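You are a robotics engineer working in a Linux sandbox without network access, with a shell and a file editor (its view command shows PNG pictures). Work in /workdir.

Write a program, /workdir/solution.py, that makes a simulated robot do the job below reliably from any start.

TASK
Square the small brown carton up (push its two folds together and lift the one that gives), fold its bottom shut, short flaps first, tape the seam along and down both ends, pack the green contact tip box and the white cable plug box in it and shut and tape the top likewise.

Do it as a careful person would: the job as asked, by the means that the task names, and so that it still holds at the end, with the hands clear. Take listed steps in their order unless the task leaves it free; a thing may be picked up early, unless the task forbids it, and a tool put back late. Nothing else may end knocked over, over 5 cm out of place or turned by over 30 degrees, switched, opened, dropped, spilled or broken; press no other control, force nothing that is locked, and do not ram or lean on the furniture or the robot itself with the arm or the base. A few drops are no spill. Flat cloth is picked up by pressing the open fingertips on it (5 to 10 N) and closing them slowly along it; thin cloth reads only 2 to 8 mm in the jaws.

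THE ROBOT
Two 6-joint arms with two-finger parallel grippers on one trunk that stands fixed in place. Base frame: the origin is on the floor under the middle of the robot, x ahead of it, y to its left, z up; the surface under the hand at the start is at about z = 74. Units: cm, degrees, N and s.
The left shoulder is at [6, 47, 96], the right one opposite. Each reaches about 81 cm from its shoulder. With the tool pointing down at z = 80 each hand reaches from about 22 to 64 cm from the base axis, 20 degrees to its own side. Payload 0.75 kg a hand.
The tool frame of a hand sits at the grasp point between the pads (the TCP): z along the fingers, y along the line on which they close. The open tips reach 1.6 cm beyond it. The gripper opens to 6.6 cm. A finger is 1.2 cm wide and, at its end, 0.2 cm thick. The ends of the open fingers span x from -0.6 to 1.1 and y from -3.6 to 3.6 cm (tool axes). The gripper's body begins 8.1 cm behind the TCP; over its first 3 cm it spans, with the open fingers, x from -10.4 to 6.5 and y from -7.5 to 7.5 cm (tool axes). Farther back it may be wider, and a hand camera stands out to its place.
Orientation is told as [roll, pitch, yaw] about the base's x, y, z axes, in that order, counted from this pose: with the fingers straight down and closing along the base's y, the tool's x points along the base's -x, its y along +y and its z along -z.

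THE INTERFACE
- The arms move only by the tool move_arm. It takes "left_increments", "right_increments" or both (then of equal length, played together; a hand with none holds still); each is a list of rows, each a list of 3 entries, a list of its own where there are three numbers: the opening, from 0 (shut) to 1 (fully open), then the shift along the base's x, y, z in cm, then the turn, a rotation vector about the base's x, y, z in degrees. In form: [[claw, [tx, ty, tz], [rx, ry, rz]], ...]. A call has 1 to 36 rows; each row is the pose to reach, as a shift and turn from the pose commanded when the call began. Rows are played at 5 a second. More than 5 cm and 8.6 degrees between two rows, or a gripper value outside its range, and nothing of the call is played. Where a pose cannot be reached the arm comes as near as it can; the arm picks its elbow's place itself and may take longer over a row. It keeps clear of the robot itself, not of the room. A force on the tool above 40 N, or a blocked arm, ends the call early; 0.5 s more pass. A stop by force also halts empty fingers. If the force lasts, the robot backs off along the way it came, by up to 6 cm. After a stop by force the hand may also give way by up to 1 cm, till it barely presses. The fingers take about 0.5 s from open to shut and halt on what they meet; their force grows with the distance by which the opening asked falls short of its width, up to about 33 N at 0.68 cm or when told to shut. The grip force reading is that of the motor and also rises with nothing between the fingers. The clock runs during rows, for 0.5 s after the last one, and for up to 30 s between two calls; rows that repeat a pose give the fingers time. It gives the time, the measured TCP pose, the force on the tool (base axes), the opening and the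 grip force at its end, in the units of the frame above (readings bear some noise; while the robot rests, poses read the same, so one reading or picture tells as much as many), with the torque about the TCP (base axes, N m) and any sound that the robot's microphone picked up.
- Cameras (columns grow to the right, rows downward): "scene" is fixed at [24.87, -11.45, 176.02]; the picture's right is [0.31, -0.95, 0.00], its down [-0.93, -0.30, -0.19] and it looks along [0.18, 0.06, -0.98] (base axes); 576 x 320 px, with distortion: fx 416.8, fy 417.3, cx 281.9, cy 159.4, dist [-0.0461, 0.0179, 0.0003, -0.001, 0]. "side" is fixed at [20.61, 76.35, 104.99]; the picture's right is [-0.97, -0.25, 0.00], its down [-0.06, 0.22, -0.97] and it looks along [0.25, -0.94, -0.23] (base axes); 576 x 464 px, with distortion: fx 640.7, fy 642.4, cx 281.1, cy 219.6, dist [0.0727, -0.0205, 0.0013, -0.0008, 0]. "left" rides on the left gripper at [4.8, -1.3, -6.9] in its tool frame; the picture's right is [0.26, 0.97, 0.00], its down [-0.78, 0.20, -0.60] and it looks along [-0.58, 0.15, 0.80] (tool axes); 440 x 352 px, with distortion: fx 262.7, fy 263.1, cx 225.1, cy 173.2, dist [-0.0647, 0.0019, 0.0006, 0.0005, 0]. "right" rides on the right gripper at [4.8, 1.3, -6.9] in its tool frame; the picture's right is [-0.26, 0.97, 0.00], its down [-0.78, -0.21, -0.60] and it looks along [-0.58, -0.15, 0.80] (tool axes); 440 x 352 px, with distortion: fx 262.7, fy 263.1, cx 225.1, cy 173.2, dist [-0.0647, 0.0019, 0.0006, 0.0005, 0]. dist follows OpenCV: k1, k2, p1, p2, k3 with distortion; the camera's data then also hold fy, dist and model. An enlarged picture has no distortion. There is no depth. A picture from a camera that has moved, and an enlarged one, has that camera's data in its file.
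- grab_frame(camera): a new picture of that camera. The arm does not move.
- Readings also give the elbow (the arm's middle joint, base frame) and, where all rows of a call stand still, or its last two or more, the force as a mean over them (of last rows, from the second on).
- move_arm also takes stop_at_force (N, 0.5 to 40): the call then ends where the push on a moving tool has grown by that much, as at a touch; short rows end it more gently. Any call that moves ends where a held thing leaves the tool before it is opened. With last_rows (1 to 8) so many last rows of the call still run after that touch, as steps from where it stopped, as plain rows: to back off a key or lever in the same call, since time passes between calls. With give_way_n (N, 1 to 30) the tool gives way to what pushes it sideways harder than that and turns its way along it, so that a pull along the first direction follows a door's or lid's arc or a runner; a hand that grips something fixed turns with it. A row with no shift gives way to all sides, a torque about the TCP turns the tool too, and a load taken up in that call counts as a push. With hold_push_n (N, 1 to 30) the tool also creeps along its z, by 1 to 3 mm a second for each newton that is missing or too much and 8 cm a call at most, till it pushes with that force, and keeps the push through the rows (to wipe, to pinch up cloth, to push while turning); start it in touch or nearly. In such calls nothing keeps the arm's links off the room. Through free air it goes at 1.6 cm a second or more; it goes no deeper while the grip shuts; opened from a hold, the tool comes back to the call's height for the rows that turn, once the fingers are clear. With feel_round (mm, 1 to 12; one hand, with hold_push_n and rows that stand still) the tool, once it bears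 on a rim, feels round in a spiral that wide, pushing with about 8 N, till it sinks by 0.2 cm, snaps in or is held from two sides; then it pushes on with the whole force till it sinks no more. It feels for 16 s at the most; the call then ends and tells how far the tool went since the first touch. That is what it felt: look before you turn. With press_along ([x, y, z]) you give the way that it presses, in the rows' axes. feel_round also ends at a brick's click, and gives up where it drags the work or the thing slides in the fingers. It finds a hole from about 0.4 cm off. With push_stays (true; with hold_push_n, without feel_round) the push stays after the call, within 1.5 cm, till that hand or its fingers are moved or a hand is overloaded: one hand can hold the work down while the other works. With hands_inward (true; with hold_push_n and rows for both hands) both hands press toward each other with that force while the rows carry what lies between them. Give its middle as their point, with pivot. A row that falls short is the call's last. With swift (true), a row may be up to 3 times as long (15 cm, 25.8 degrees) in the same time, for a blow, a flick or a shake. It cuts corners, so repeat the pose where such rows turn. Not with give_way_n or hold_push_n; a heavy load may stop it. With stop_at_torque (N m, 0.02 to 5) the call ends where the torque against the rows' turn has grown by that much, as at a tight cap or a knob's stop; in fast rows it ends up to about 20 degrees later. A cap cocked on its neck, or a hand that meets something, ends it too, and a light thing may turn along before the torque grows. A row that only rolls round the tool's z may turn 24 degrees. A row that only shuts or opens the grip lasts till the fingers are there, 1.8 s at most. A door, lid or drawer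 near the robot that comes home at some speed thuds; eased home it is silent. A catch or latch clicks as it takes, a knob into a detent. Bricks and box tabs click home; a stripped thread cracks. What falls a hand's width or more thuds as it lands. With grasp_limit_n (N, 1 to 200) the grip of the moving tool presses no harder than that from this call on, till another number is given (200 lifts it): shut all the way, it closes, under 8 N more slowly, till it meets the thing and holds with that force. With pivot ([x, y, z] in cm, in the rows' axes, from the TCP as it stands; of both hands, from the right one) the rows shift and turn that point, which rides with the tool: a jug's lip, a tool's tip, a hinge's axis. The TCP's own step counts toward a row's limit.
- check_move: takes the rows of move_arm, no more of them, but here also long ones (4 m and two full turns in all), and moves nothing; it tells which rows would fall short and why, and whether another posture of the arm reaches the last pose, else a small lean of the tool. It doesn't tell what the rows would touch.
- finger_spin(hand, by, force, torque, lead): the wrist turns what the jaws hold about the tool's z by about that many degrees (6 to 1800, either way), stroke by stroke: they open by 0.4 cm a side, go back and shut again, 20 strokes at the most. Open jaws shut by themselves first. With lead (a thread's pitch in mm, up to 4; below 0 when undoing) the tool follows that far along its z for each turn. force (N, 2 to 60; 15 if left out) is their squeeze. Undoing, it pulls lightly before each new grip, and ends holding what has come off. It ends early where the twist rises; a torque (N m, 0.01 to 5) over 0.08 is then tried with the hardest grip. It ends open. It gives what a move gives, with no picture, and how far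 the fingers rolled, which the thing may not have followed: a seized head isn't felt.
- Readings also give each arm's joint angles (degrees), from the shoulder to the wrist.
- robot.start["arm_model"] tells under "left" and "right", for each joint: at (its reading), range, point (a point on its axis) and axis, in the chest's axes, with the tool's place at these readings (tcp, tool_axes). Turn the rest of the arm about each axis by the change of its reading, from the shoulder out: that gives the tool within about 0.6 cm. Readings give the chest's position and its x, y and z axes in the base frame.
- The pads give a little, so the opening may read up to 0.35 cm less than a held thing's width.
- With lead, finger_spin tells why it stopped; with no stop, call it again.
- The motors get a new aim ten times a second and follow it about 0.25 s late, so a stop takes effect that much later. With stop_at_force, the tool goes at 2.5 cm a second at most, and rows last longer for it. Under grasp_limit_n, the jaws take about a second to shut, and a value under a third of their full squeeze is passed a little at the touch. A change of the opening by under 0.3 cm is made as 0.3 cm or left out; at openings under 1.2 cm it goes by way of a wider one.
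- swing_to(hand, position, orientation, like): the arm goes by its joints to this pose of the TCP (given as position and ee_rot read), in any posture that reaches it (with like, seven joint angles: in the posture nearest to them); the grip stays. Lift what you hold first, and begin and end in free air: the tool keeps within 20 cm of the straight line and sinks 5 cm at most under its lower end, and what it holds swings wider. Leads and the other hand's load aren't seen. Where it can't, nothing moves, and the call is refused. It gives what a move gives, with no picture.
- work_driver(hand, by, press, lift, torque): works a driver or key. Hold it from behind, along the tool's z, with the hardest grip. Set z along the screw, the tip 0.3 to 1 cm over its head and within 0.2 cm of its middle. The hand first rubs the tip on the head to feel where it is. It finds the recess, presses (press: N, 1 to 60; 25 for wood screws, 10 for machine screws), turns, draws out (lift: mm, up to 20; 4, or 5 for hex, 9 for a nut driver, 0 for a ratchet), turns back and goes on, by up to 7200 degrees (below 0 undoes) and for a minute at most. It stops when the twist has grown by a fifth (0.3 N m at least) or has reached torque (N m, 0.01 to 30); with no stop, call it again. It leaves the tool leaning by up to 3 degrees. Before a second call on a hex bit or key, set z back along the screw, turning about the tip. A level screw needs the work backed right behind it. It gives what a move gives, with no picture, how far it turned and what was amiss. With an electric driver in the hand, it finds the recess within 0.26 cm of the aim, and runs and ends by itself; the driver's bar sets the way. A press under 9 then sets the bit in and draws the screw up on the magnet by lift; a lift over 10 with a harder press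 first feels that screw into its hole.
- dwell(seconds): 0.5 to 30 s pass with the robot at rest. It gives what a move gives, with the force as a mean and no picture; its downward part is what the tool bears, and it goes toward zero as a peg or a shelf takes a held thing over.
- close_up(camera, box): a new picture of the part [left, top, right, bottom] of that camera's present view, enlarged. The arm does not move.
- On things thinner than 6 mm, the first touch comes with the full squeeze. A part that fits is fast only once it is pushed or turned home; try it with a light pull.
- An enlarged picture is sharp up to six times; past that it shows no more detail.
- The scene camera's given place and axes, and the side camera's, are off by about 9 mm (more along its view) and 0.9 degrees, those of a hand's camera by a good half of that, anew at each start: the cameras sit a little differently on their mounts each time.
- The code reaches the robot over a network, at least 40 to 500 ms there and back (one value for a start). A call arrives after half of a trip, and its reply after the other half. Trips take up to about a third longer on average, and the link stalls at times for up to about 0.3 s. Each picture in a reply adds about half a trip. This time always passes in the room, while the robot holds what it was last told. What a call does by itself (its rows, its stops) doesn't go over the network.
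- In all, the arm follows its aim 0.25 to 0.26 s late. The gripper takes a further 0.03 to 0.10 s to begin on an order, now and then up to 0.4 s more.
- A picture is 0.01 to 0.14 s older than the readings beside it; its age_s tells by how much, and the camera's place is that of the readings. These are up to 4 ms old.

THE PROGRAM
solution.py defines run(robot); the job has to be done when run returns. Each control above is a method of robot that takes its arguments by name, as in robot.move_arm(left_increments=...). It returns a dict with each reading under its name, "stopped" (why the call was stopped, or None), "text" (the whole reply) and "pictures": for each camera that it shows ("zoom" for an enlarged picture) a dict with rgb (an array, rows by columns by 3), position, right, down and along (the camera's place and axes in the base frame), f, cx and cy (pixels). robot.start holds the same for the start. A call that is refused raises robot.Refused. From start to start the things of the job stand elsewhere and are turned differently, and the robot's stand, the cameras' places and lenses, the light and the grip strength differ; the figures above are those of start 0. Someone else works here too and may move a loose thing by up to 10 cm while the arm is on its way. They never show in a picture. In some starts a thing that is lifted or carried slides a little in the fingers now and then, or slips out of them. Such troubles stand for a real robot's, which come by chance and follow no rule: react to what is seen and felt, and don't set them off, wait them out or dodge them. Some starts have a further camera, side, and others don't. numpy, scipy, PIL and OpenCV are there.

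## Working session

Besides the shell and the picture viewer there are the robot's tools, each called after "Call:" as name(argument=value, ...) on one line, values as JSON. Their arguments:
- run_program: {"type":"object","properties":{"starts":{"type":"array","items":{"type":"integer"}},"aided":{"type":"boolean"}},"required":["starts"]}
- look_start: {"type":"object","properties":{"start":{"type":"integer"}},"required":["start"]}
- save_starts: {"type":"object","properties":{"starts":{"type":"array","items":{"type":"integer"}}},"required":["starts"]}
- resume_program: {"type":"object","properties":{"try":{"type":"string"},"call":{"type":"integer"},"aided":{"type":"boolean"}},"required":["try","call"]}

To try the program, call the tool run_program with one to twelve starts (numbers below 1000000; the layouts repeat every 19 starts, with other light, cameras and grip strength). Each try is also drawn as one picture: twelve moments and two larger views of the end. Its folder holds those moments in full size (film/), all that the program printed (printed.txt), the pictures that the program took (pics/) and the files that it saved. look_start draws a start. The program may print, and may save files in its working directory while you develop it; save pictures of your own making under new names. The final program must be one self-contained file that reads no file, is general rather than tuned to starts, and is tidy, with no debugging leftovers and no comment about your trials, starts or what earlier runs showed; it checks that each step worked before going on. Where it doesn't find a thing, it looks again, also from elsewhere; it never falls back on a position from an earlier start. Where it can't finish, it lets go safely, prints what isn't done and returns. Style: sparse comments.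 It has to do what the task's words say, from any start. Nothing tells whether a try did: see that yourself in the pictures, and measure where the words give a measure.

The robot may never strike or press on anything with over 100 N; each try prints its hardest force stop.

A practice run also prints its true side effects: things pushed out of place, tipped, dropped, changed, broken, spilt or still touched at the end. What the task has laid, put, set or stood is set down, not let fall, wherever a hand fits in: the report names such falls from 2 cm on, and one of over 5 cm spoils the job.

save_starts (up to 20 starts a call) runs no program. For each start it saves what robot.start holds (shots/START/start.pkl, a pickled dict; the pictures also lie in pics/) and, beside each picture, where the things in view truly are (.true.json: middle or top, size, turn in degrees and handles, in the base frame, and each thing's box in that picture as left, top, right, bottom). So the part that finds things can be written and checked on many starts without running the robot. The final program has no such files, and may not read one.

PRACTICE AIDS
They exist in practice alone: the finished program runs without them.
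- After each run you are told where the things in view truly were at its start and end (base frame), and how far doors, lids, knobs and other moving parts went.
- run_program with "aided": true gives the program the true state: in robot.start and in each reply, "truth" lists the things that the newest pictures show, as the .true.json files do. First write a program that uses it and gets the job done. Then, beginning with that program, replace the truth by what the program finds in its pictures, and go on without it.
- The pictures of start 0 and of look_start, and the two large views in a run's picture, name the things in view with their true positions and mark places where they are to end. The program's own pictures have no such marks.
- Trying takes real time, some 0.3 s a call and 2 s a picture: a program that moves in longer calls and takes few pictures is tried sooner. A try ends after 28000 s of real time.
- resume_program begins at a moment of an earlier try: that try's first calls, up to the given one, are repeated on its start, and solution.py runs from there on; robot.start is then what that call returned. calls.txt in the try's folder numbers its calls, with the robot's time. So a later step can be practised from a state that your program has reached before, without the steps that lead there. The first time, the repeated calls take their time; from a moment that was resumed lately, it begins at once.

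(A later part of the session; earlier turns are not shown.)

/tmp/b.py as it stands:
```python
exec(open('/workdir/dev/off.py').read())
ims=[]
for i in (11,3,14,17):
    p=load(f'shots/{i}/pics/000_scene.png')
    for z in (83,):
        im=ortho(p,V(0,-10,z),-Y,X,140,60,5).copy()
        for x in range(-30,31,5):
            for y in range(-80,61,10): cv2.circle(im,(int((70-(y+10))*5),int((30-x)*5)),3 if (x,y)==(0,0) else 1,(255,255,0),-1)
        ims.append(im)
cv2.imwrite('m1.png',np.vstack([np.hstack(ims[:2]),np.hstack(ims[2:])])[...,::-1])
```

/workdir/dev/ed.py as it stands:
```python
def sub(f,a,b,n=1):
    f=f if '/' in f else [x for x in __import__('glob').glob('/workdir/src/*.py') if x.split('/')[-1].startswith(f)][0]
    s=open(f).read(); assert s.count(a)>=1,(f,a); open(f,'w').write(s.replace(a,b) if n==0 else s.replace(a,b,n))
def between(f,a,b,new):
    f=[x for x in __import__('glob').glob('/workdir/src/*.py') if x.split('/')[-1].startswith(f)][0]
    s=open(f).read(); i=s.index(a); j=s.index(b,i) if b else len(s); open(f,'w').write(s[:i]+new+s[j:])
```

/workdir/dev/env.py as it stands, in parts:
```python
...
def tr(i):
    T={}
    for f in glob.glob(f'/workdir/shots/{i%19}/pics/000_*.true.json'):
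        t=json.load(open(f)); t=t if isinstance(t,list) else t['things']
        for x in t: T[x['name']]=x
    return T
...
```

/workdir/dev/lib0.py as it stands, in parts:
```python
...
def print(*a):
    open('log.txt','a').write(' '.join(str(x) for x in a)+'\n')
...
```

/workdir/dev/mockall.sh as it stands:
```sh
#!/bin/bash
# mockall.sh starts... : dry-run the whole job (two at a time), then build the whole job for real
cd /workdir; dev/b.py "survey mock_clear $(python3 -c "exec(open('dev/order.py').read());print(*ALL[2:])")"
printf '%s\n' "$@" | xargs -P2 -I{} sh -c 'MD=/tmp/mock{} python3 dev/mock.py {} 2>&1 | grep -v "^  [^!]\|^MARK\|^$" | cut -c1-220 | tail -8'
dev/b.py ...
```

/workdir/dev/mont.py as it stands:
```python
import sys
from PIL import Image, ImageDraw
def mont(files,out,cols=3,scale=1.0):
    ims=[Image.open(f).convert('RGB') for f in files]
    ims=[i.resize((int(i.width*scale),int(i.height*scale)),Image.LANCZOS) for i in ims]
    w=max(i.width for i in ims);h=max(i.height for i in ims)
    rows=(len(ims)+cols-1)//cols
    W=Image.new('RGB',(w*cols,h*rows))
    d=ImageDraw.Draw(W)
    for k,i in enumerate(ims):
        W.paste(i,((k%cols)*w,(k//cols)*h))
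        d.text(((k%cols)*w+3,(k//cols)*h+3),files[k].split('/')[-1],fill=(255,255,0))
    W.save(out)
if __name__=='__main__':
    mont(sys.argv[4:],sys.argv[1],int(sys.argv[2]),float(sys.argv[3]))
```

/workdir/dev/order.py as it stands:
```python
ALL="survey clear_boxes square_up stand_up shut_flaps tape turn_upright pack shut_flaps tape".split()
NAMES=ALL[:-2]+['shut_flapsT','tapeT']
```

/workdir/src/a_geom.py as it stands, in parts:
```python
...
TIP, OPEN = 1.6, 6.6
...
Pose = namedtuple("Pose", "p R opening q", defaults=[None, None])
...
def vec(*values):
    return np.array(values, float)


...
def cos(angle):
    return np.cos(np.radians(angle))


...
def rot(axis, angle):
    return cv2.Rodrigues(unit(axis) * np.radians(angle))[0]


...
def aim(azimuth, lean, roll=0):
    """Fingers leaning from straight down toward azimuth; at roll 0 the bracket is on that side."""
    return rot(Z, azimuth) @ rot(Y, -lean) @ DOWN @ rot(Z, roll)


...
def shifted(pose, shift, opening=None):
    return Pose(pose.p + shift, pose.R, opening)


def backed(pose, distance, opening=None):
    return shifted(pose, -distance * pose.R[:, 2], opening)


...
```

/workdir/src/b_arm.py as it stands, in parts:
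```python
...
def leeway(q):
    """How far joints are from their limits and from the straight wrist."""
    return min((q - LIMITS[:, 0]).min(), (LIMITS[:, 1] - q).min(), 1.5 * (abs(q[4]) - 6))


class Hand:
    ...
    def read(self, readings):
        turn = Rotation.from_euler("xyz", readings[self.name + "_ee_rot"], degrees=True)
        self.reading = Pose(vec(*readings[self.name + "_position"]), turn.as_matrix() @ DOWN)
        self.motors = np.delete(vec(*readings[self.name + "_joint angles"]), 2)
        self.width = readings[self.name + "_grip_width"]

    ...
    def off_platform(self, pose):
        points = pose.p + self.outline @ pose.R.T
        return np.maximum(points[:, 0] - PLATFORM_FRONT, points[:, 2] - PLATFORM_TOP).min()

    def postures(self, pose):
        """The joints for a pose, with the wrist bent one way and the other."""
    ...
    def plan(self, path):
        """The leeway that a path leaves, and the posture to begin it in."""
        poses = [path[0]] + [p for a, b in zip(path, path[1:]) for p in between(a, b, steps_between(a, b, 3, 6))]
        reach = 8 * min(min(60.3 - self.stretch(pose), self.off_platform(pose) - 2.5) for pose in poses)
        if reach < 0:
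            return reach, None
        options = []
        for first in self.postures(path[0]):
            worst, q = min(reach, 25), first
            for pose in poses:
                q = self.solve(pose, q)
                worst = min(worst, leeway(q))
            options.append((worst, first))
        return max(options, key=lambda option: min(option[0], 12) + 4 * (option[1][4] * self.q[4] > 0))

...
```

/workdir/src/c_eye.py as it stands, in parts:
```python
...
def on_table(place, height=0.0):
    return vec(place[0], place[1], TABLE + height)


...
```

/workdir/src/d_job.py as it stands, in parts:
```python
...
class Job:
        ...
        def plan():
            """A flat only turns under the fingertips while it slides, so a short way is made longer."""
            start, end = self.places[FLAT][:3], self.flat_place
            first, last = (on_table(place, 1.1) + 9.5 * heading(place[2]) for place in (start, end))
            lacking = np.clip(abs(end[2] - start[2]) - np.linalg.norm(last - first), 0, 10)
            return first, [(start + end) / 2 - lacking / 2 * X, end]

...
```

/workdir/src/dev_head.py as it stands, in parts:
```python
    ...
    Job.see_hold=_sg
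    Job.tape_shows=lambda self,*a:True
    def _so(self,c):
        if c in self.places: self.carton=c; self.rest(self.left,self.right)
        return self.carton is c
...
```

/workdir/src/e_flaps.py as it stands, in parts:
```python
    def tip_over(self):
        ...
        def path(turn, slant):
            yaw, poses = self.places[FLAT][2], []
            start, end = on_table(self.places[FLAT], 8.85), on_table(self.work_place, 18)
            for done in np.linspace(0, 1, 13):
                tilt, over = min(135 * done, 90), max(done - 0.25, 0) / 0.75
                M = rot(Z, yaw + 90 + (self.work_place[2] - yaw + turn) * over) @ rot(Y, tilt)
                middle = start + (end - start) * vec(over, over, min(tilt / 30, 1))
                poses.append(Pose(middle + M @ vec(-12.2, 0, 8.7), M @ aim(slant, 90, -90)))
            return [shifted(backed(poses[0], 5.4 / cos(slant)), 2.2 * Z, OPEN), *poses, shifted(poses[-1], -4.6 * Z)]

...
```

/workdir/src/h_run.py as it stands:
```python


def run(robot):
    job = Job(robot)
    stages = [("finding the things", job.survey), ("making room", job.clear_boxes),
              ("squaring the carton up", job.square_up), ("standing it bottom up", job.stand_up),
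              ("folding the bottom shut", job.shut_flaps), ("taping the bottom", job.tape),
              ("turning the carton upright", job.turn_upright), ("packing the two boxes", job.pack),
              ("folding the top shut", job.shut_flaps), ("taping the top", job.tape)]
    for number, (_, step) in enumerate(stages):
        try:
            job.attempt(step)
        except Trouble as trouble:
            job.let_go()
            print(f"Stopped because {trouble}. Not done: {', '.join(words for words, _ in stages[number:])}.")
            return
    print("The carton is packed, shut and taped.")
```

```bash
cd /workdir && python3 - <<'EOF'
exec(open('/workdir/dev/ed.py').read())
H='/workdir/src/dev_head.py'
sub(H,"    Job.tape_shows=lambda self,*a:True\n","    Job.tape_shows=lambda self,*a:True\n    Job.check_level=lambda self,*a:None\n")
EOF
time dev/mockall.sh 1 3 2 11
```

```text
{'name': 'green contact tip box', 'centre': [46.7, 13.8, 75.7], 'size': [10.0, 5.0, 3.5], 'yaw': 57.0, 'tilt': 0, 'foot_top_z': [74.0, 77.5]}
{'name': 'white cable plug box', 'centre': [58.4, 14.1, 76.2], 'size': [12.5, 5.5, 4.5], 'yaw': 93.0, 'tilt': 0, 'foot_top_z': [74.0, 78.5]}
== 1 rows 4368
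{'name': 'green contact tip box', 'centre': [48.6, 15.7, 75.7], 'size': [10.0, 5.0, 3.5], 'yaw': 107.0, 'tilt': 0, 'foot_top_z': [74.0, 77.5]}
{'name': 'white cable plug box', 'centre': [63.1, 6.2, 76.2], 'size': [12.5, 5.5, 4.5], 'yaw': -92.0, 'tilt': 0, 'foot_top_z': [74.0, 78.5]}
== 3 rows 4337
Trying again: the right hand cannot reach its work.
Trying again: the right hand cannot reach its work.
Trying again: the right hand cannot reach its work.
Trying again: the right hand cannot reach its work.
Trying again: the right hand cannot reach its work.
FAILED the right hand cannot reach its work @ attempt>stand_up>tip_over>pinch>approach><lambda>>choose
== 11 rows 1008
Trying again: the right hand cannot reach its work.
Trying again: the right hand cannot reach its work.
Trying again: the right hand cannot reach its work.
Trying again: the right hand cannot reach its work.
Trying again: the right hand cannot reach its work.
FAILED the right hand cannot reach its work @ attempt>stand_up>tip_over>pinch>approach><lambda>>choose
== 2 rows 967
real	0m29.354s
user	0m56.761s
sys	0m0.507s
```

```bash
cd /workdir && cat > /tmp/t1.py <<'EOF'
exec(open('/workdir/dev/env.py').read())
h=HR
for x in (44,45,46,48,50):
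  for fy in (-10,-16):
    place=vec(x,fy,-90,88); work=vec(max(39,x-1),-15,-68) if x>44 else vec(39,-15,-68)
    out=[]
    for turn in (-180,0):
      for slant in (25,15,35,45):
        yaw, poses = place[2], []
        start, end = on_table(place, 8.85), on_table(work, 18)
        for done in np.linspace(0, 1, 13):
            tilt, over = min(135 * done, 90), max(done - 0.25, 0) / 0.75
            M = rot(Z, yaw + 90 + (work[2] - yaw + turn) * over) @ rot(Y, tilt)
            middle = start + (end - start) * vec(over, over, min(tilt / 30, 1))
            poses.append(Pose(middle + M @ vec(-12.2, 0, 8.7), M @ aim(slant, 90, -90)))
        p0=shifted(backed(poses[0], 5.4 / cos(slant)), 2.2 * Z, OPEN)
        out.append(f"{turn}/{slant}: {h.plan([p0,*poses, shifted(poses[-1], -4.6 * Z)])[0]:.0f} {h.plan(poses)[0]:.0f} {h.off_platform(p0):.1f} {leeway(max(h.postures(p0),key=leeway)):.0f}")
    print(x,fy,' | '.join(out))
EOF
python3 /tmp/t1.py; grep -h "  lay\|see.*flat" runs/095_start{11,2}/log.txt | tail -22
```

```text
44 -10 -180/25: -4 11 3.0 22 | -180/15: -8 5 3.0 31 | -180/35: -2 10 3.0 14 | -180/45: -1 -133 3.0 7 | 0/25: -4 7 3.0 22 | 0/15: -8 -6 3.0 31 | 0/35: -2 10 3.0 14 | 0/45: -1 -5 3.0 7
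44 -16 -180/25: -4 11 3.0 10 | -180/15: -8 5 3.0 18 | -180/35: -2 1 3.0 2 | -180/45: -1 -133 3.0 -4 | 0/25: -4 11 3.0 10 | 0/15: -8 4 3.0 18 | 0/35: -2 1 3.0 2 | 0/45: -1 7 3.0 -4
45 -10 -180/25: -2 19 3.0 22 | -180/15: -2 13 3.0 31 | -180/35: -2 9 3.0 14 | -180/45: -131 -126 3.0 7 | 0/25: -15 -15 3.0 22 | 0/15: -25 -25 3.0 31 | 0/35: -7 -7 3.0 14 | 0/45: -3 -3 3.0 7
45 -16 -180/25: -2 19 3.0 10 | -180/15: -2 13 3.0 19 | -180/35: -2 -0 3.0 3 | -180/45: -131 -126 3.0 -3 | 0/25: -15 -15 3.0 10 | 0/15: -23 -23 3.0 19 | 0/35: -7 -7 3.0 3 | 0/45: -3 1 3.0 -3
46 -10 -180/25: -2 23 3.0 23 | -180/15: -2 21 3.0 31 | -180/35: 4 7 3.0 15 | -180/45: -130 -125 3.0 8 | 0/25: -22 -22 3.0 23 | 0/15: -31 -31 3.0 31 | 0/35: -14 -14 3.0 15 | 0/45: -6 -6 3.0 8
46 -16 -180/25: -2 19 3.0 11 | -180/15: -2 21 3.0 19 | -180/35: -1 -1 3.0 3 | -180/45: -130 -125 3.0 -2 | 0/25: -22 -22 3.0 11 | 0/15: -29 -29 3.0 19 | 0/35: -14 -14 3.0 3 | 0/45: -6 -6 3.0 -2
48 -10 -180/25: 4 22 3.0 23 | -180/15: 4 23 3.0 32 | -180/35: 5 5 3.4 16 | -180/45: -127 -122 4.6 10 | 0/25: -34 -34 3.0 23 | 0/15: -44 -44 3.0 32 | 0/35: -27 -27 3.4 16 | 0/45: -20 -20 4.6 10
48 -16 -180/25: 4 18 3.0 12 | -180/15: 4 25 3.0 20 | -180/35: -2 -2 3.4 5 | -180/45: -127 -122 4.6 0 | 0/25: -34 -34 3.0 12 | 0/15: -41 -41 3.0 20 | 0/35: -27 -27 3.4 5 | 0/45: -20 -20 4.6 0
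50 -10 -180/25: 15 21 4.4 25 | -180/15: 10 13 3.8 33 | -180/35: 3 3 5.4 18 | -180/45: -125 -119 6.6 12 | 0/25: -47 -47 4.4 25 | 0/15: -56 -56 3.8 33 | 0/35: -41 -41 5.4 18 | 0/45: -34 -34 6.6 12
50 -16 -180/25: 13 16 4.4 13 | -180/15: 10 25 3.8 21 | -180/35: -124 -119 5.4 7 | -180/45: -125 -119 6.6 3 | 0/25: -47 -47 4.4 13 | 0/15: -54 -54 3.8 21 | 0/35: -41 -41 5.4 7 | 0/45: -34 -34 6.6 3
  see 5 flat  2 [ 33.4  -7.9 -84.7] [-2.8 -0.5 -0.7]
  lay 21.33 [ 44.   -12.17 -90.  ] [ 39. -15. -68.] [ 39.    -3.12 -80.  ]
  see 64 flat  2 [ 36.   -7.2 -84.2   2.3] [-0.2  0.2 -0.2]
  see 70 flat  1 [ 44.1 -11.7 -89.4   2.2] [-0.1  0.2  0.6]
  see 74 flat  3 [ 44.1 -11.7 -89.4   2.6] [-0.1  0.2  0.6]
  see 101 flat  2 [ 44.3 -10.1 -89.4  17.6] [-0.   0.2  0.6]
  see 105 flat  3 [ 44.3 -10.1 -89.4  17.3] [-0.   0.2  0.6]
  see 134 flat  2 [ 44.6  -9.9 -89.9  82. ] [-0.1  0.3  0.1]
  see 138 flat  3 [ 44.6  -9.9 -89.8  82.2] [-0.1  0.3  0.2]
  see 163 flat  2 [ 44.  -13.2 -90.3  82.2] [-0.1  0.2 -0.3]
  see 167 flat  3 [ 44.  -13.2 -90.3  82.1] [-0.1  0.2 -0.3]
  see 192 flat  2 [ 43.6 -16.  -91.   82. ] [-0.   0.3  0. ]
  see 196 flat  3 [ 43.6 -16.  -91.   82.1] [-0.   0.3  0. ]
  see 225 flat  2 [ 43.6 -15.9 -91.3  89.6] [-0.1  0.3  0.7]
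  see 232 flat  2 [ 43.6 -16.  -91.4  89.8] [-0.1  0.2  0.6]
  see 5 flat  2 [ 45.4 -29.8 -94.5] [-0.6 -3.1 -0.5]
  lay 26.00 [ 44.   -13.09 -90.  ] [ 39. -15. -68.] [ 39.    -3.11 -80.  ]
  see 97 flat  2 [ 45.5 -26.8 -94.5   2.1] [-0.5 -0.1 -0.5]
  see 103 flat  1 [ 44.9 -13.3 -90.9   2.1] [-0.4  0.  -0.9]
  see 107 flat  3 [ 44.9 -13.4 -90.9   2.2] [-0.4 -0.1 -0.9]
  see 133 flat  2 [ 45.  -11.9 -90.6  17.4] [-0.4  0.1 -0.6]
  see 137 flat  3 [ 45.  -12.  -90.6  16.9] [-0.4  0.  -0.6]
```

```bash
cd /workdir && python3 - <<'EOF'
exec(open('/workdir/dev/ed.py').read())
sub('e_','''            return [shifted(backed(poses[0], 5.4 / cos(slant)), 2.2 * Z, OPEN), *poses, shifted(poses[-1], -4.6 * Z)]''',
'''            before = Pose(backed(poses[0], 5.4 / cos(slant)).p + 1.5 * Z, aim(yaw + 90 + slant, 72, -90), OPEN)
            return [before, *poses, shifted(poses[-1], -4.6 * Z)]''')
sub('/tmp/t1.py','p0=shifted(backed(poses[0], 5.4 / cos(slant)), 2.2 * Z, OPEN)','p0=Pose(backed(poses[0], 5.4 / cos(slant)).p + 1.5 * Z, aim(yaw + 90 + slant, 72, -90), OPEN)')
EOF
python3 /tmp/t1.py | cut -c1-170;  dev/mockall.sh 2 11 0 4 5 6 7 8 9 10 12 13 14 15 16 17 18 | grep -v "^{"
```

```text
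44 -10 -180/25: -0 11 5.2 23 | -180/15: -0 5 5.2 32 | -180/35: -0 10 5.2 15 | -180/45: -137 -133 5.2 9 | 0/25: -0 7 5.2 23 | 0/15: -6 -6 5.2 32 | 0/35: -0 10 5.2 15 | 0/4
44 -16 -180/25: -0 11 5.2 11 | -180/15: -0 5 5.2 19 | -180/35: -0 1 5.2 4 | -180/45: -137 -133 5.2 -2 | 0/25: -0 11 5.2 11 | 0/15: -0 4 5.2 19 | 0/35: -0 1 5.2 4 | 0/45: 
45 -10 -180/25: -0 19 5.2 24 | -180/15: -0 13 5.2 32 | -180/35: 7 9 5.2 16 | -180/45: -131 -126 5.2 9 | 0/25: -15 -15 5.2 24 | 0/15: -25 -25 5.2 32 | 0/35: -7 -7 5.2 16 |
45 -16 -180/25: -0 19 5.2 12 | -180/15: -0 13 5.2 20 | -180/35: -0 -0 5.2 5 | -180/45: -131 -126 5.2 -1 | 0/25: -15 -15 5.2 12 | 0/15: -23 -23 5.2 20 | 0/35: -7 -7 5.2 5 
46 -10 -180/25: 7 23 5.2 24 | -180/15: 1 21 5.2 32 | -180/35: 7 7 5.2 17 | -180/45: -130 -125 5.2 10 | 0/25: -22 -22 5.2 24 | 0/15: -31 -31 5.2 32 | 0/35: -14 -14 5.2 17 
46 -16 -180/25: 7 19 5.2 12 | -180/15: 1 21 5.2 20 | -180/35: -1 -1 5.2 5 | -180/45: -130 -125 5.2 0 | 0/25: -22 -22 5.2 12 | 0/15: -29 -29 5.2 20 | 0/35: -14 -14 5.2 5 |
48 -10 -180/25: 14 22 5.2 25 | -180/15: 14 23 5.2 33 | -180/35: 5 5 5.2 18 | -180/45: -127 -122 5.2 12 | 0/25: -34 -34 5.2 25 | 0/15: -44 -44 5.2 33 | 0/35: -27 -27 5.2 1
48 -16 -180/25: 13 18 5.2 13 | -180/15: 14 25 5.2 21 | -180/35: -2 -2 5.2 7 | -180/45: -127 -122 5.2 3 | 0/25: -34 -34 5.2 13 | 0/15: -41 -41 5.2 21 | 0/35: -27 -27 5.2 7
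50 -10 -180/25: 20 21 5.2 26 | -180/15: 13 13 5.2 34 | -180/35: 3 3 5.9 20 | -180/45: -125 -119 6.0 14 | 0/25: -47 -47 5.2 26 | 0/15: -56 -56 5.2 34 | 0/35: -41 -41 5.9 2
50 -16 -180/25: 15 16 5.2 15 | -180/15: 14 25 5.2 22 | -180/35: -124 -119 5.9 9 | -180/45: -125 -119 6.0 5 | 0/25: -47 -47 5.2 15 | 0/15: -54 -54 5.2 22 | 0/35: -41 -41 5
Trying again: the right hand cannot reach its work.
Trying again: the right hand cannot reach its work.
Trying again: the right hand cannot reach its work.
Trying again: the right hand cannot reach its work.
Trying again: the right hand cannot reach its work.
FAILED the right hand cannot reach its work @ attempt>stand_up>tip_over>pinch>approach><lambda>>choose
== 2 rows 967
Trying again: the right hand cannot reach its work.
Trying again: the right hand cannot reach its work.
Trying again: the right hand cannot reach its work.
Trying again: the right hand cannot reach its work.
Trying again: the right hand cannot reach its work.
FAILED the right hand cannot reach its work @ attempt>stand_up>tip_over>pinch>approach><lambda>>choose
== 11 rows 1008
Trying again: the right hand cannot reach its work.
Trying again: the right hand cannot reach its work.
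Trying again: the right hand cannot reach its work.
Trying again: the right hand cannot reach its work.
Trying again: the right hand cannot reach its work.
FAILED the right hand cannot reach its work @ attempt>stand_up>tip_over>pinch>approach><lambda>>choose
== 0 rows 1019
Trying again: the right hand cannot reach its work.
Trying again: the right hand cannot reach its work.
Trying again: the right hand cannot reach its work.
Trying again: the right hand cannot reach its work.
Trying again: the right hand cannot reach its work.
FAILED the right hand cannot reach its work @ attempt>stand_up>tip_over>pinch>approach><lambda>>choose
== 4 rows 976
Trying again: the right hand cannot reach its work.
Trying again: the right hand cannot reach its work.
Trying again: the right hand cannot reach its work.
Trying again: the right hand cannot reach its work.
Trying again: the right hand cannot reach its work.
FAILED the right hand cannot reach its work @ attempt>stand_up>tip_over>pinch>approach><lambda>>choose
== 6 rows 1002
Trying again: cannot take hold of the tape gun.
Trying again: cannot take hold of the tape gun.
Trying again: cannot take hold of the tape gun.
Trying again: cannot take hold of the tape gun.
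Trying again: cannot take hold of the tape gun.
Trying again: cannot take hold of the tape gun.
FAILED the seam is not taped all along @ attempt>tape
== 5 rows 7107
Trying again: the right hand cannot reach its work.
Trying again: the right hand cannot reach its work.
Trying again: the right hand cannot reach its work.
Trying again: the right hand cannot reach its work.
Trying again: the right hand cannot reach its work.
FAILED the right hand cannot reach its work @ attempt>stand_up>tip_over>pinch>approach><lambda>>choose
== 7 rows 997
Trying again: the right hand cannot reach its work.
Trying again: the right hand cannot reach its work.
Trying again: the right hand cannot reach its work.
Trying again: the right hand cannot reach its work.
Trying again: the right hand cannot reach its work.
FAILED the right hand cannot reach its work @ attempt>stand_up>tip_over>pinch>approach><lambda>>choose
== 8 rows 1006
== 9 rows 4315
Trying again: the right hand cannot reach its work.
Trying again: the right hand cannot reach its work.
Trying again: the right hand cannot reach its work.
Trying again: the right hand cannot reach its work.
Trying again: the right hand cannot reach its work.
FAILED the right hand cannot reach its work @ attempt>stand_up>tip_over>pinch>approach><lambda>>choose
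== 10 rows 1002
Trying again: the right hand cannot reach its work.
Trying again: the right hand cannot reach its work.
Trying again: the right hand cannot reach its work.
Trying again: the right hand cannot reach its work.
Trying again: the right hand cannot reach its work.
FAILED the right hand cannot reach its work @ attempt>stand_up>tip_over>pinch>approach><lambda>>choose
== 12 rows 993
Trying again: the right hand cannot reach its work.
Trying again: the right hand cannot reach its work.
Trying again: the right hand cannot reach its work.
Trying again: the right hand cannot reach its work.
Trying again: the right hand cannot reach its work.
FAILED the right hand cannot reach its work @ attempt>stand_up>tip_over>pinch>approach><lambda>>choose
== 13 rows 986
Trying again: the right hand cannot reach its work.
Trying again: the right hand cannot reach its work.
Trying again: the right hand cannot reach its work.
Trying again: the right hand cannot reach its work.
Trying again: the right hand cannot reach its work.
FAILED the right hand cannot reach its work @ attempt>stand_up>tip_over>pinch>approach><lambda>>choose
== 15 rows 971
== 14 rows 4213
Trying again: the right hand cannot reach its work.
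Trying again: the right hand cannot reach its work.
Trying again: the right hand cannot reach its work.
Trying again: the right hand cannot reach its work.
Trying again: the right hand cannot reach its work.
FAILED the right hand cannot reach its work @ attempt>stand_up>tip_over>pinch>approach><lambda>>choose
== 16 rows 981
Trying again: the right hand cannot reach its work.
Trying again: the right hand cannot reach its work.
Trying again: the right hand cannot reach its work.
Trying again: the right hand cannot reach its work.
Trying again: the right hand cannot reach its work.
FAILED the right hand cannot reach its work @ attempt>stand_up>tip_over>pinch>approach><lambda>>choose
== 17 rows 1003
Trying again: the right hand cannot reach its work.
Trying again: the right hand cannot reach its work.
Trying again: the right hand cannot reach its work.
Trying again: the right hand cannot reach its work.
Trying again: the right hand cannot reach its work.
FAILED the right hand cannot reach its work @ attempt>stand_up>tip_over>pinch>approach><lambda>>choose
== 18 rows 977
```

```bash
cd /workdir && python3 - <<'EOF'
exec(open('/workdir/dev/ed.py').read())
sub('b_','self.off_platform(pose) - 2.5)','self.off_platform(pose) - 1.7)')
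EOF
cat > dev/mockall.sh <<'EOF'
#!/bin/bash
# mockall.sh starts... : dry-run the whole job (two at a time), then build the whole job for real
cd /workdir; dev/b.py "survey mock_clear $(python3 -c "exec(open('dev/order.py').read());print(*ALL[2:])")"
printf '%s\n' "$@" | xargs -P2 -I{} sh -c 'MD=/tmp/mock{} python3 dev/mock.py {} 2>&1 | grep -v "^  [^!]\|^MARK\|^$\|^{" | cut -c1-160 | uniq | tail -5'
dev/b.py ...
EOF
dev/mockall.sh 2 11 0 4 5 6 7 8 10 12 13 15 16 17 18
```

```text
== 2 rows 4392
== 11 rows 4457
== 4 rows 4439
== 0 rows 4463
== 6 rows 4469
Trying again: cannot take hold of the tape gun.
Trying again: the seam is not taped all along.
Trying again: cannot take hold of the tape gun.
FAILED the seam is not taped all along @ attempt>tape
== 5 rows 7107
== 7 rows 4443
== 8 rows 4439
== 10 rows 4465
== 12 rows 4461
== 15 rows 4438
== 13 rows 4456
== 16 rows 4450
== 17 rows 4396
== 18 rows 4441
```

```bash
cd /workdir && grep -n "see.*tape" /tmp/mock5/log.txt | head -3; python3 -c "
exec(open('dev/env.py').read())
print(tr(5).get('red tape gun'))"; grep -h "see.*tape" runs/*start5/log.txt | head -3
```

```text
5:  see 42 tape  2 [ 55.4 -53.5 -29.5] 
None
```

```bash
cd /workdir && python3 -c "
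exec(open('dev/env.py').read())
for n,t in tr(5).items():
    if 'carton' not in n and 'centre' in t: print(n,t['centre'],t.get('size'))
" | head -12; ls runs/095_start5/pics | head -8; python3 dev/mont.py m1.png 2 1 runs/095_start5/pics/000_scene.png runs/095_start5/pics/00[2-3]_scene.png
```

```text
green contact tip box [41.3, 15.6, 75.7] [10.0, 5.0, 3.5]
white cable plug box [55.7, 9.4, 76.2] [12.5, 5.5, 4.5]
000_left.json
000_left.png
000_right.json
000_right.png
000_scene.json
000_scene.png
000_side.json
000_side.pngTraceback (most recent call last):
  File "/workdir/dev/mont.py", line 15, in <module>
    mont(sys.argv[4:],sys.argv[1],int(sys.argv[2]),float(sys.argv[3]))
    ~~~~^^^^^^^^^^^^^^^^^^^^^^^^^^^^^^^^^^^^^^^^^^^^^^^^^^^^^^^^^^^^^^
  File "/workdir/dev/mont.py", line 4, in mont
    ims=[Image.open(f).convert('RGB') for f in files]
         ~~~~~~~~~~^^^
    fp = builtins.open(filename, "rb")
FileNotFoundError: [Errno 2] No such file or directory: 'runs/095_start5/pics/00[2-3]_scene.png'
```

View /workdir/m1.png

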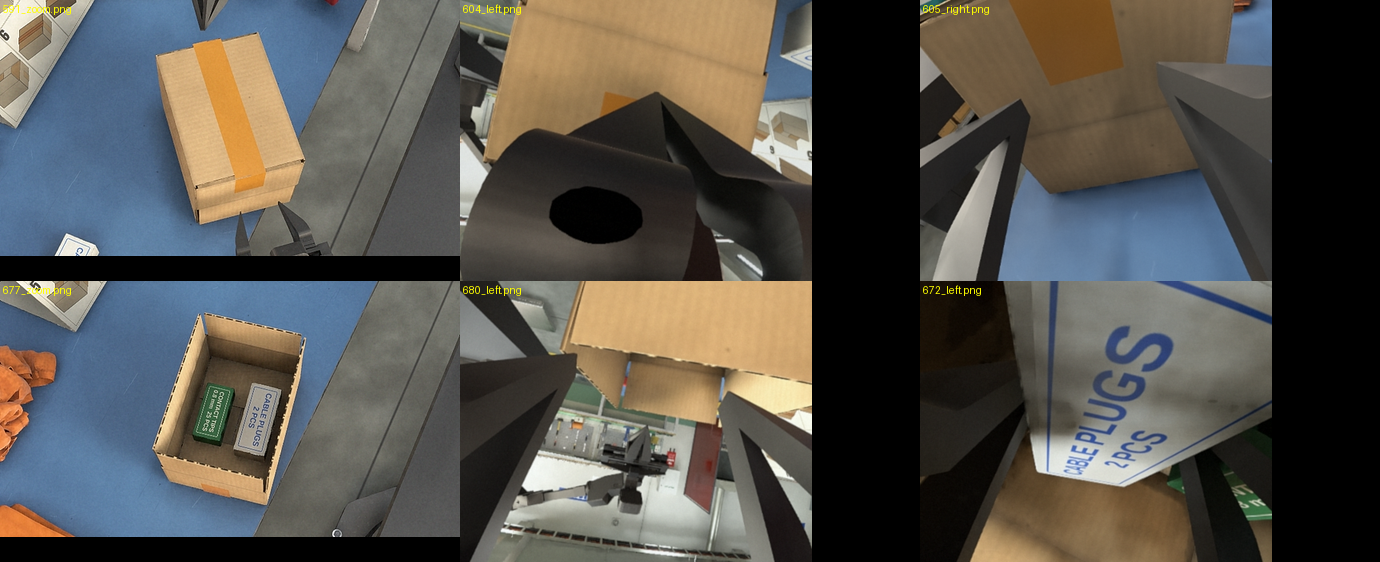

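```bash
cd /workdir; dev/b.py ...
```

```text
(no output)
```

Call:
run_program(starts=[0,2,3,4,5,6,7,9,11,13], aided=true)

```text
start 0: the program ran to its end; ended at 1323 s after 850 calls; force stops 2, the hardest at 44 N; side effects: none; picture: runs/096_start0/film.png
truly, at the start (base frame, cm): small brown carton middle [46.1, -7.1, 74.2], turned -90.0 degrees; green contact tip box middle [40.8, 17.8, 75.7], turned 77.0 degrees; small brown carton inside top [41.7, -7.1, 82.8], turned -90.0 degrees; white cable plug box middle [56.5, 21.0, 76.2], turned -20.0 degrees; small brown carton left bottom flap middle [37.1, -3.7, 74.9], turned to 0.0 degrees (shut 90.0, open 0.0); small brown carton left wall middle [46.1, -3.6, 74.9], turned to 2.0 degrees (shut 90.0, open 0.0); small brown carton front bottom flap middle [36.8, -7.2, 74.2], turned to 0.0 degrees (shut 90.0, open 0.0); small brown carton back bottom flap middle [36.9, -24.2, 75.2], turned to 0.0 degrees (shut 90.0, open 0.0); small brown carton left top flap middle [55.1, -3.5, 74.9], turned to 0.0 degrees (shut 90.0, open 0.0); folded orange t-shirt middle [51.0, 46.6, 76.9], turned -89.0 degrees; folded orange t-shirt middle [51.6, 45.8, 74.9], turned -91.0 degrees; small brown carton back wall middle [46.3, -24.1, 75.2], turned to 178.0 degrees (shut 90.0, open 0.0); small brown carton front top flap middle [55.5, -7.1, 74.2], turned to 0.0 degrees (shut 90.0, open 0.0)
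truly, at the end (base frame, cm): small brown carton middle [32.3, -22.1, 79.2], turned 132.0 degrees; green contact tip box middle [40.9, -13.6, 76.5], turned 134.0 degrees; small brown carton inside top [38.8, -16.3, 74.8], turned 132.0 degrees; white cable plug box middle [36.0, -19.2, 77.0], turned -50.0 degrees; red tape gun middle [49.2, -56.8, 76.9], turned 8.0 degrees; folded orange t-shirt middle [51.0, 46.6, 76.9], turned -89.0 degrees
truly, parts that move: small brown carton left bottom flap turns from 90 (shut) to 0 (open) degrees: 0 at the start, -0.1 to 119.8 on the way, 89.8 at the end; small brown carton left wall turns from 90 (shut) to 0 (open) degrees: 2 at the start, 2 to 135 on the way, 88.8 at the end; small brown carton front bottom flap turns from 90 (shut) to 0 (open) degrees: 0 at the start, -1 to 90.3 on the way, 90 at the end; small brown carton back bottom flap turns from 90 (shut) to 0 (open) degrees: 0 at the start, -2.6 to 90.3 on the way, 90 at the end; small brown carton left top flap turns from 90 (shut) to 0 (open) degrees: 0 at the start, 0 to 119.1 on the way, 90 at the end; small brown carton back wall turns from 90 (shut) to 0 (open) degrees: 178 at the start, 45 to 178 on the way, 91.2 at the end; small brown carton front top flap turns from 90 (shut) to 0 (open) degrees: 0 at the start, -1.5 to 90.3 on the way, 90.2 at the end; small brown carton back top flap turns from 90 (shut) to 0 (open) degrees: 0 at the start, -2.1 to 90.3 on the way, 90.3 at the end
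Trying again: the arm was stopped: stopped in row 3 (right hand): the force on the tool passed its limit at 40 N (the readings are from after the stop); the commanded pose is now the measured one.
Trying again: the arm was stopped: stopped in row 2 (right hand): the force on the tool passed its limit at 44 N (the readings are from after the stop); the commanded pose is now the measured one.

start 2: the program ran to its end; ended at 4587 s after 1980 calls; force stops 0; side effects: none; picture: runs/096_start2/film.png
truly, at the start (base frame, cm): green contact tip box middle [36.7, 11.3, 75.7], turned 149.0 degrees; small brown carton inside top [41.6, -26.4, 82.8], turned -94.0 degrees; white cable plug box middle [56.5, 13.4, 76.2], turned 59.0 degrees; small brown carton back wall middle [44.9, -43.7, 75.2], turned to 178.0 degrees (shut 90.0, open 0.0); small brown carton back top flap middle [54.2, -44.3, 75.2], turned to 0.0 degrees (shut 90.0, open 0.0); small brown carton back bottom flap middle [35.5, -43.1, 75.2], turned to 0.0 degrees (shut 90.0, open 0.0); small brown carton right wall middle [44.6, -47.2, 74.5], turned to 2.0 degrees (shut 90.0, open 0.0); small brown carton right bottom flap middle [35.7, -46.6, 74.5], turned to -0.0 degrees (shut 90.0, open 0.0); small brown carton left wall middle [46.3, -23.2, 74.9], turned to 2.0 degrees (shut 90.0, open 0.0); folded orange t-shirt middle [51.0, 41.6, 76.9], turned -89.0 degrees; small brown carton front top flap middle [55.4, -27.4, 74.2], turned to 0.0 degrees (shut 90.0, open 0.0); small brown carton front bottom flap middle [36.7, -26.1, 74.2], turned to 0.0 degrees (shut 90.0, open 0.0); small brown carton left top flap middle [55.2, -23.9, 74.9], turned to 0.0 degrees (shut 90.0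, open 0.0); small brown carton left bottom flap middle [37.3, -22.6, 74.9], turned to 0.0 degrees (shut 90.0, open 0.0); folded orange t-shirt middle [51.6, 40.8, 74.9], turned -91.0 degrees; red tape gun middle [47.9, -60.8, 76.9], turned -24.0 degrees
truly, at the end (base frame, cm): small brown carton middle [33.3, -22.1, 79.2], turned 132.0 degrees; green contact tip box middle [43.0, -13.8, 76.5], turned 132.0 degrees; small brown carton inside top [39.7, -16.2, 74.8], turned 132.0 degrees; white cable plug box middle [37.4, -19.0, 77.0], turned 131.0 degrees; red tape gun middle [49.3, -61.4, 76.9], turned -26.0 degrees
truly, parts that move: small brown carton back wall turns from 90 (shut) to 0 (open) degrees: 178 at the start, 45 to 178 on the way, 90.9 at the end; small brown carton back top flap turns from 90 (shut) to 0 (open) degrees: 0 at the start, -1.5 to 90.3 on the way, 90.3 at the end; small brown carton back bottom flap turns from 90 (shut) to 0 (open) degrees: 0 at the start, -2.6 to 90.3 on the way, 90 at the end; small brown carton right wall turns from 90 (shut) to 0 (open) degrees: 2 at the start, 2 to 135 on the way, 89.1 at the end; small brown carton right bottom flap turns from 90 (shut) to 0 (open) degrees: -0 at the start, -0.3 to 116.6 on the way, 89.7 at the end; small brown carton left wall turns from 90 (shut) to 0 (open) degrees: 2 at the start, 2 to 135 on the way, 89.1 at the end; small brown carton front top flap turns from 90 (shut) to 0 (open) degrees: 0 at the start, -2.4 to 90.3 on the way, 89.3 at the end; small brown carton front bottom flap turns from 90 (shut) to 0 (open) degrees: 0 at the start, -0.4 to 90.3 on the way, 90 at the end
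Trying again: the seam is not taped all along.
Trying again: a thing slipped out of the fingers.
Trying again: the tape gun does not sit well in the hand.
Trying again: a thing slipped out of the fingers.
Trying again: the seam is not taped all along.

start 3: the program ran to its end; ended at 689 s after 391 calls; force stops 0; side effects: none; picture: runs/096_start3/film.png
truly, at the start (base frame, cm): green contact tip box middle [48.6, 15.7, 75.7], turned 107.0 degrees; small brown carton inside top [49.5, -16.7, 82.8], turned -91.0 degrees; white cable plug box middle [63.1, 6.2, 76.2], turned -92.0 degrees; small brown carton back bottom flap middle [44.2, -33.6, 75.2], turned to 0.0 degrees (shut 90.0, open 0.0); small brown carton front bottom flap middle [44.5, -16.6, 74.2], turned to 0.0 degrees (shut 90.0, open 0.0); small brown carton left bottom flap middle [45.0, -13.1, 74.9], turned to 0.0 degrees (shut 90.0, open 0.0); small brown carton right bottom flap middle [44.5, -37.2, 74.5], turned to -0.0 degrees (shut 90.0, open 0.0); small brown carton back wall middle [53.6, -33.8, 75.2], turned to 178.0 degrees (shut 90.0, open 0.0); small brown carton left wall middle [54.0, -13.3, 74.9], turned to 2.0 degrees (shut 90.0, open 0.0); small brown carton right wall middle [53.5, -37.4, 74.5], turned to 2.0 degrees (shut 90.0, open 0.0); folded orange t-shirt middle [61.0, 41.6, 76.9], turned -89.0 degrees; small brown carton back top flap middle [63.0, -34.0, 75.2], turned to 0.0 degrees (shut 90.0, open 0.0); small brown carton front top flap middle [63.3, -17.0, 74.2], turned to 0.0 degrees (shut 90.0, open 0.0); small brown carton left top flap middle [63.0, -13.5, 74.9], turned to 0.0 degrees (shut 90.0, open 0.0); folded orange t-shirt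 middle [61.6, 40.8, 74.9], turned -91.0 degrees; small brown carton right top flap middle [62.5, -37.5, 74.5], turned to -0.0 degrees (shut 90.0, open 0.0)
truly, at the end (base frame, cm): small brown carton middle [58.9, -10.3, 87.6], turned 159.0 degrees; green contact tip box middle [55.7, 24.3, 75.7], turned 52.0 degrees; small brown carton inside top [55.8, -18.4, 92.1], turned 159.0 degrees; white cable plug box middle [40.8, 24.7, 76.2], turned -90.0 degrees; small brown carton right bottom flap middle [47.5, -15.5, 94.3], turned to 63.2 degrees (shut 90.0, open 0.0); small brown carton back bottom flap middle [51.8, -26.3, 97.0], turned to -1.2 degrees (shut 90.0, open 0.0); small brown carton right wall middle [44.0, -13.9, 87.6], turned to 86.9 degrees (shut 90.0, open 0.0); small brown carton back wall middle [51.8, -26.2, 87.6], turned to 93.1 degrees (shut 90.0, open 0.0); small brown carton right top flap middle [44.1, -13.9, 78.7], turned to 1.3 degrees (shut 90.0, open 0.0); small brown carton front bottom flap middle [58.9, -10.4, 97.0], turned to 0.5 degrees (shut 90.0, open 0.0); small brown carton back top flap middle [51.8, -26.2, 78.3], turned to 0.5 degrees (shut 90.0, open 0.0); small brown carton left bottom flap middle [66.7, -22.7, 96.6], turned to 0.3 degrees (shut 90.0, open 0.0); small brown carton left wall middle [66.7, -22.7, 87.6], turned to 86.9 degrees (shut 90.0, open 0.0); small brown carton front top flap middle [58.9, -10.3, 78.3], turned to -0.3 degrees (shut 90.0, open 0.0); small brown carton left top flap middle [66.7, -22.7, 78.7], turned to 0.0 degrees (shut 90.0, open 0.0)
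truly, parts that move: small brown carton back bottom flap turns from 90 (shut) to 0 (open) degrees: 0 at the start, -2.5 to 0 on the way, -1.2 at the end; small brown carton front bottom flap turns from 90 (shut) to 0 (open) degrees: 0 at the start, 0 to 0.6 on the way, 0.5 at the end; small brown carton left bottom flap turns from 90 (shut) to 0 (open) degrees: 0 at the start, 0 to 0.3 on the way, 0.3 at the end; small brown carton right bottom flap turns from 90 (shut) to 0 (open) degrees: -0 at the start, -0.2 to 120 on the way, 63.2 at the end; small brown carton back wall turns from 90 (shut) to 0 (open) degrees: 178 at the start, 45 to 178 on the way, 93.1 at the end; small brown carton left wall turns from 90 (shut) to 0 (open) degrees: 2 at the start, 2 to 135 on the way, 86.9 at the end; small brown carton right wall turns from 90 (shut) to 0 (open) degrees: 2 at the start, 2 to 135 on the way, 86.9 at the end; small brown carton back top flap turns from 90 (shut) to 0 (open) degrees: 0 at the start, -0.9 to 0.5 on the way, 0.5 at the end
Trying again: cannot find the carton.
Trying again: cannot find the carton.
Trying again: cannot find the carton.
Trying again: cannot find the carton.
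Trying again: cannot find the carton.

start 4: the program ran to its end; ended at 2039 s after 1163 calls; force stops 0; side effects: none; picture: runs/096_start4/film.png
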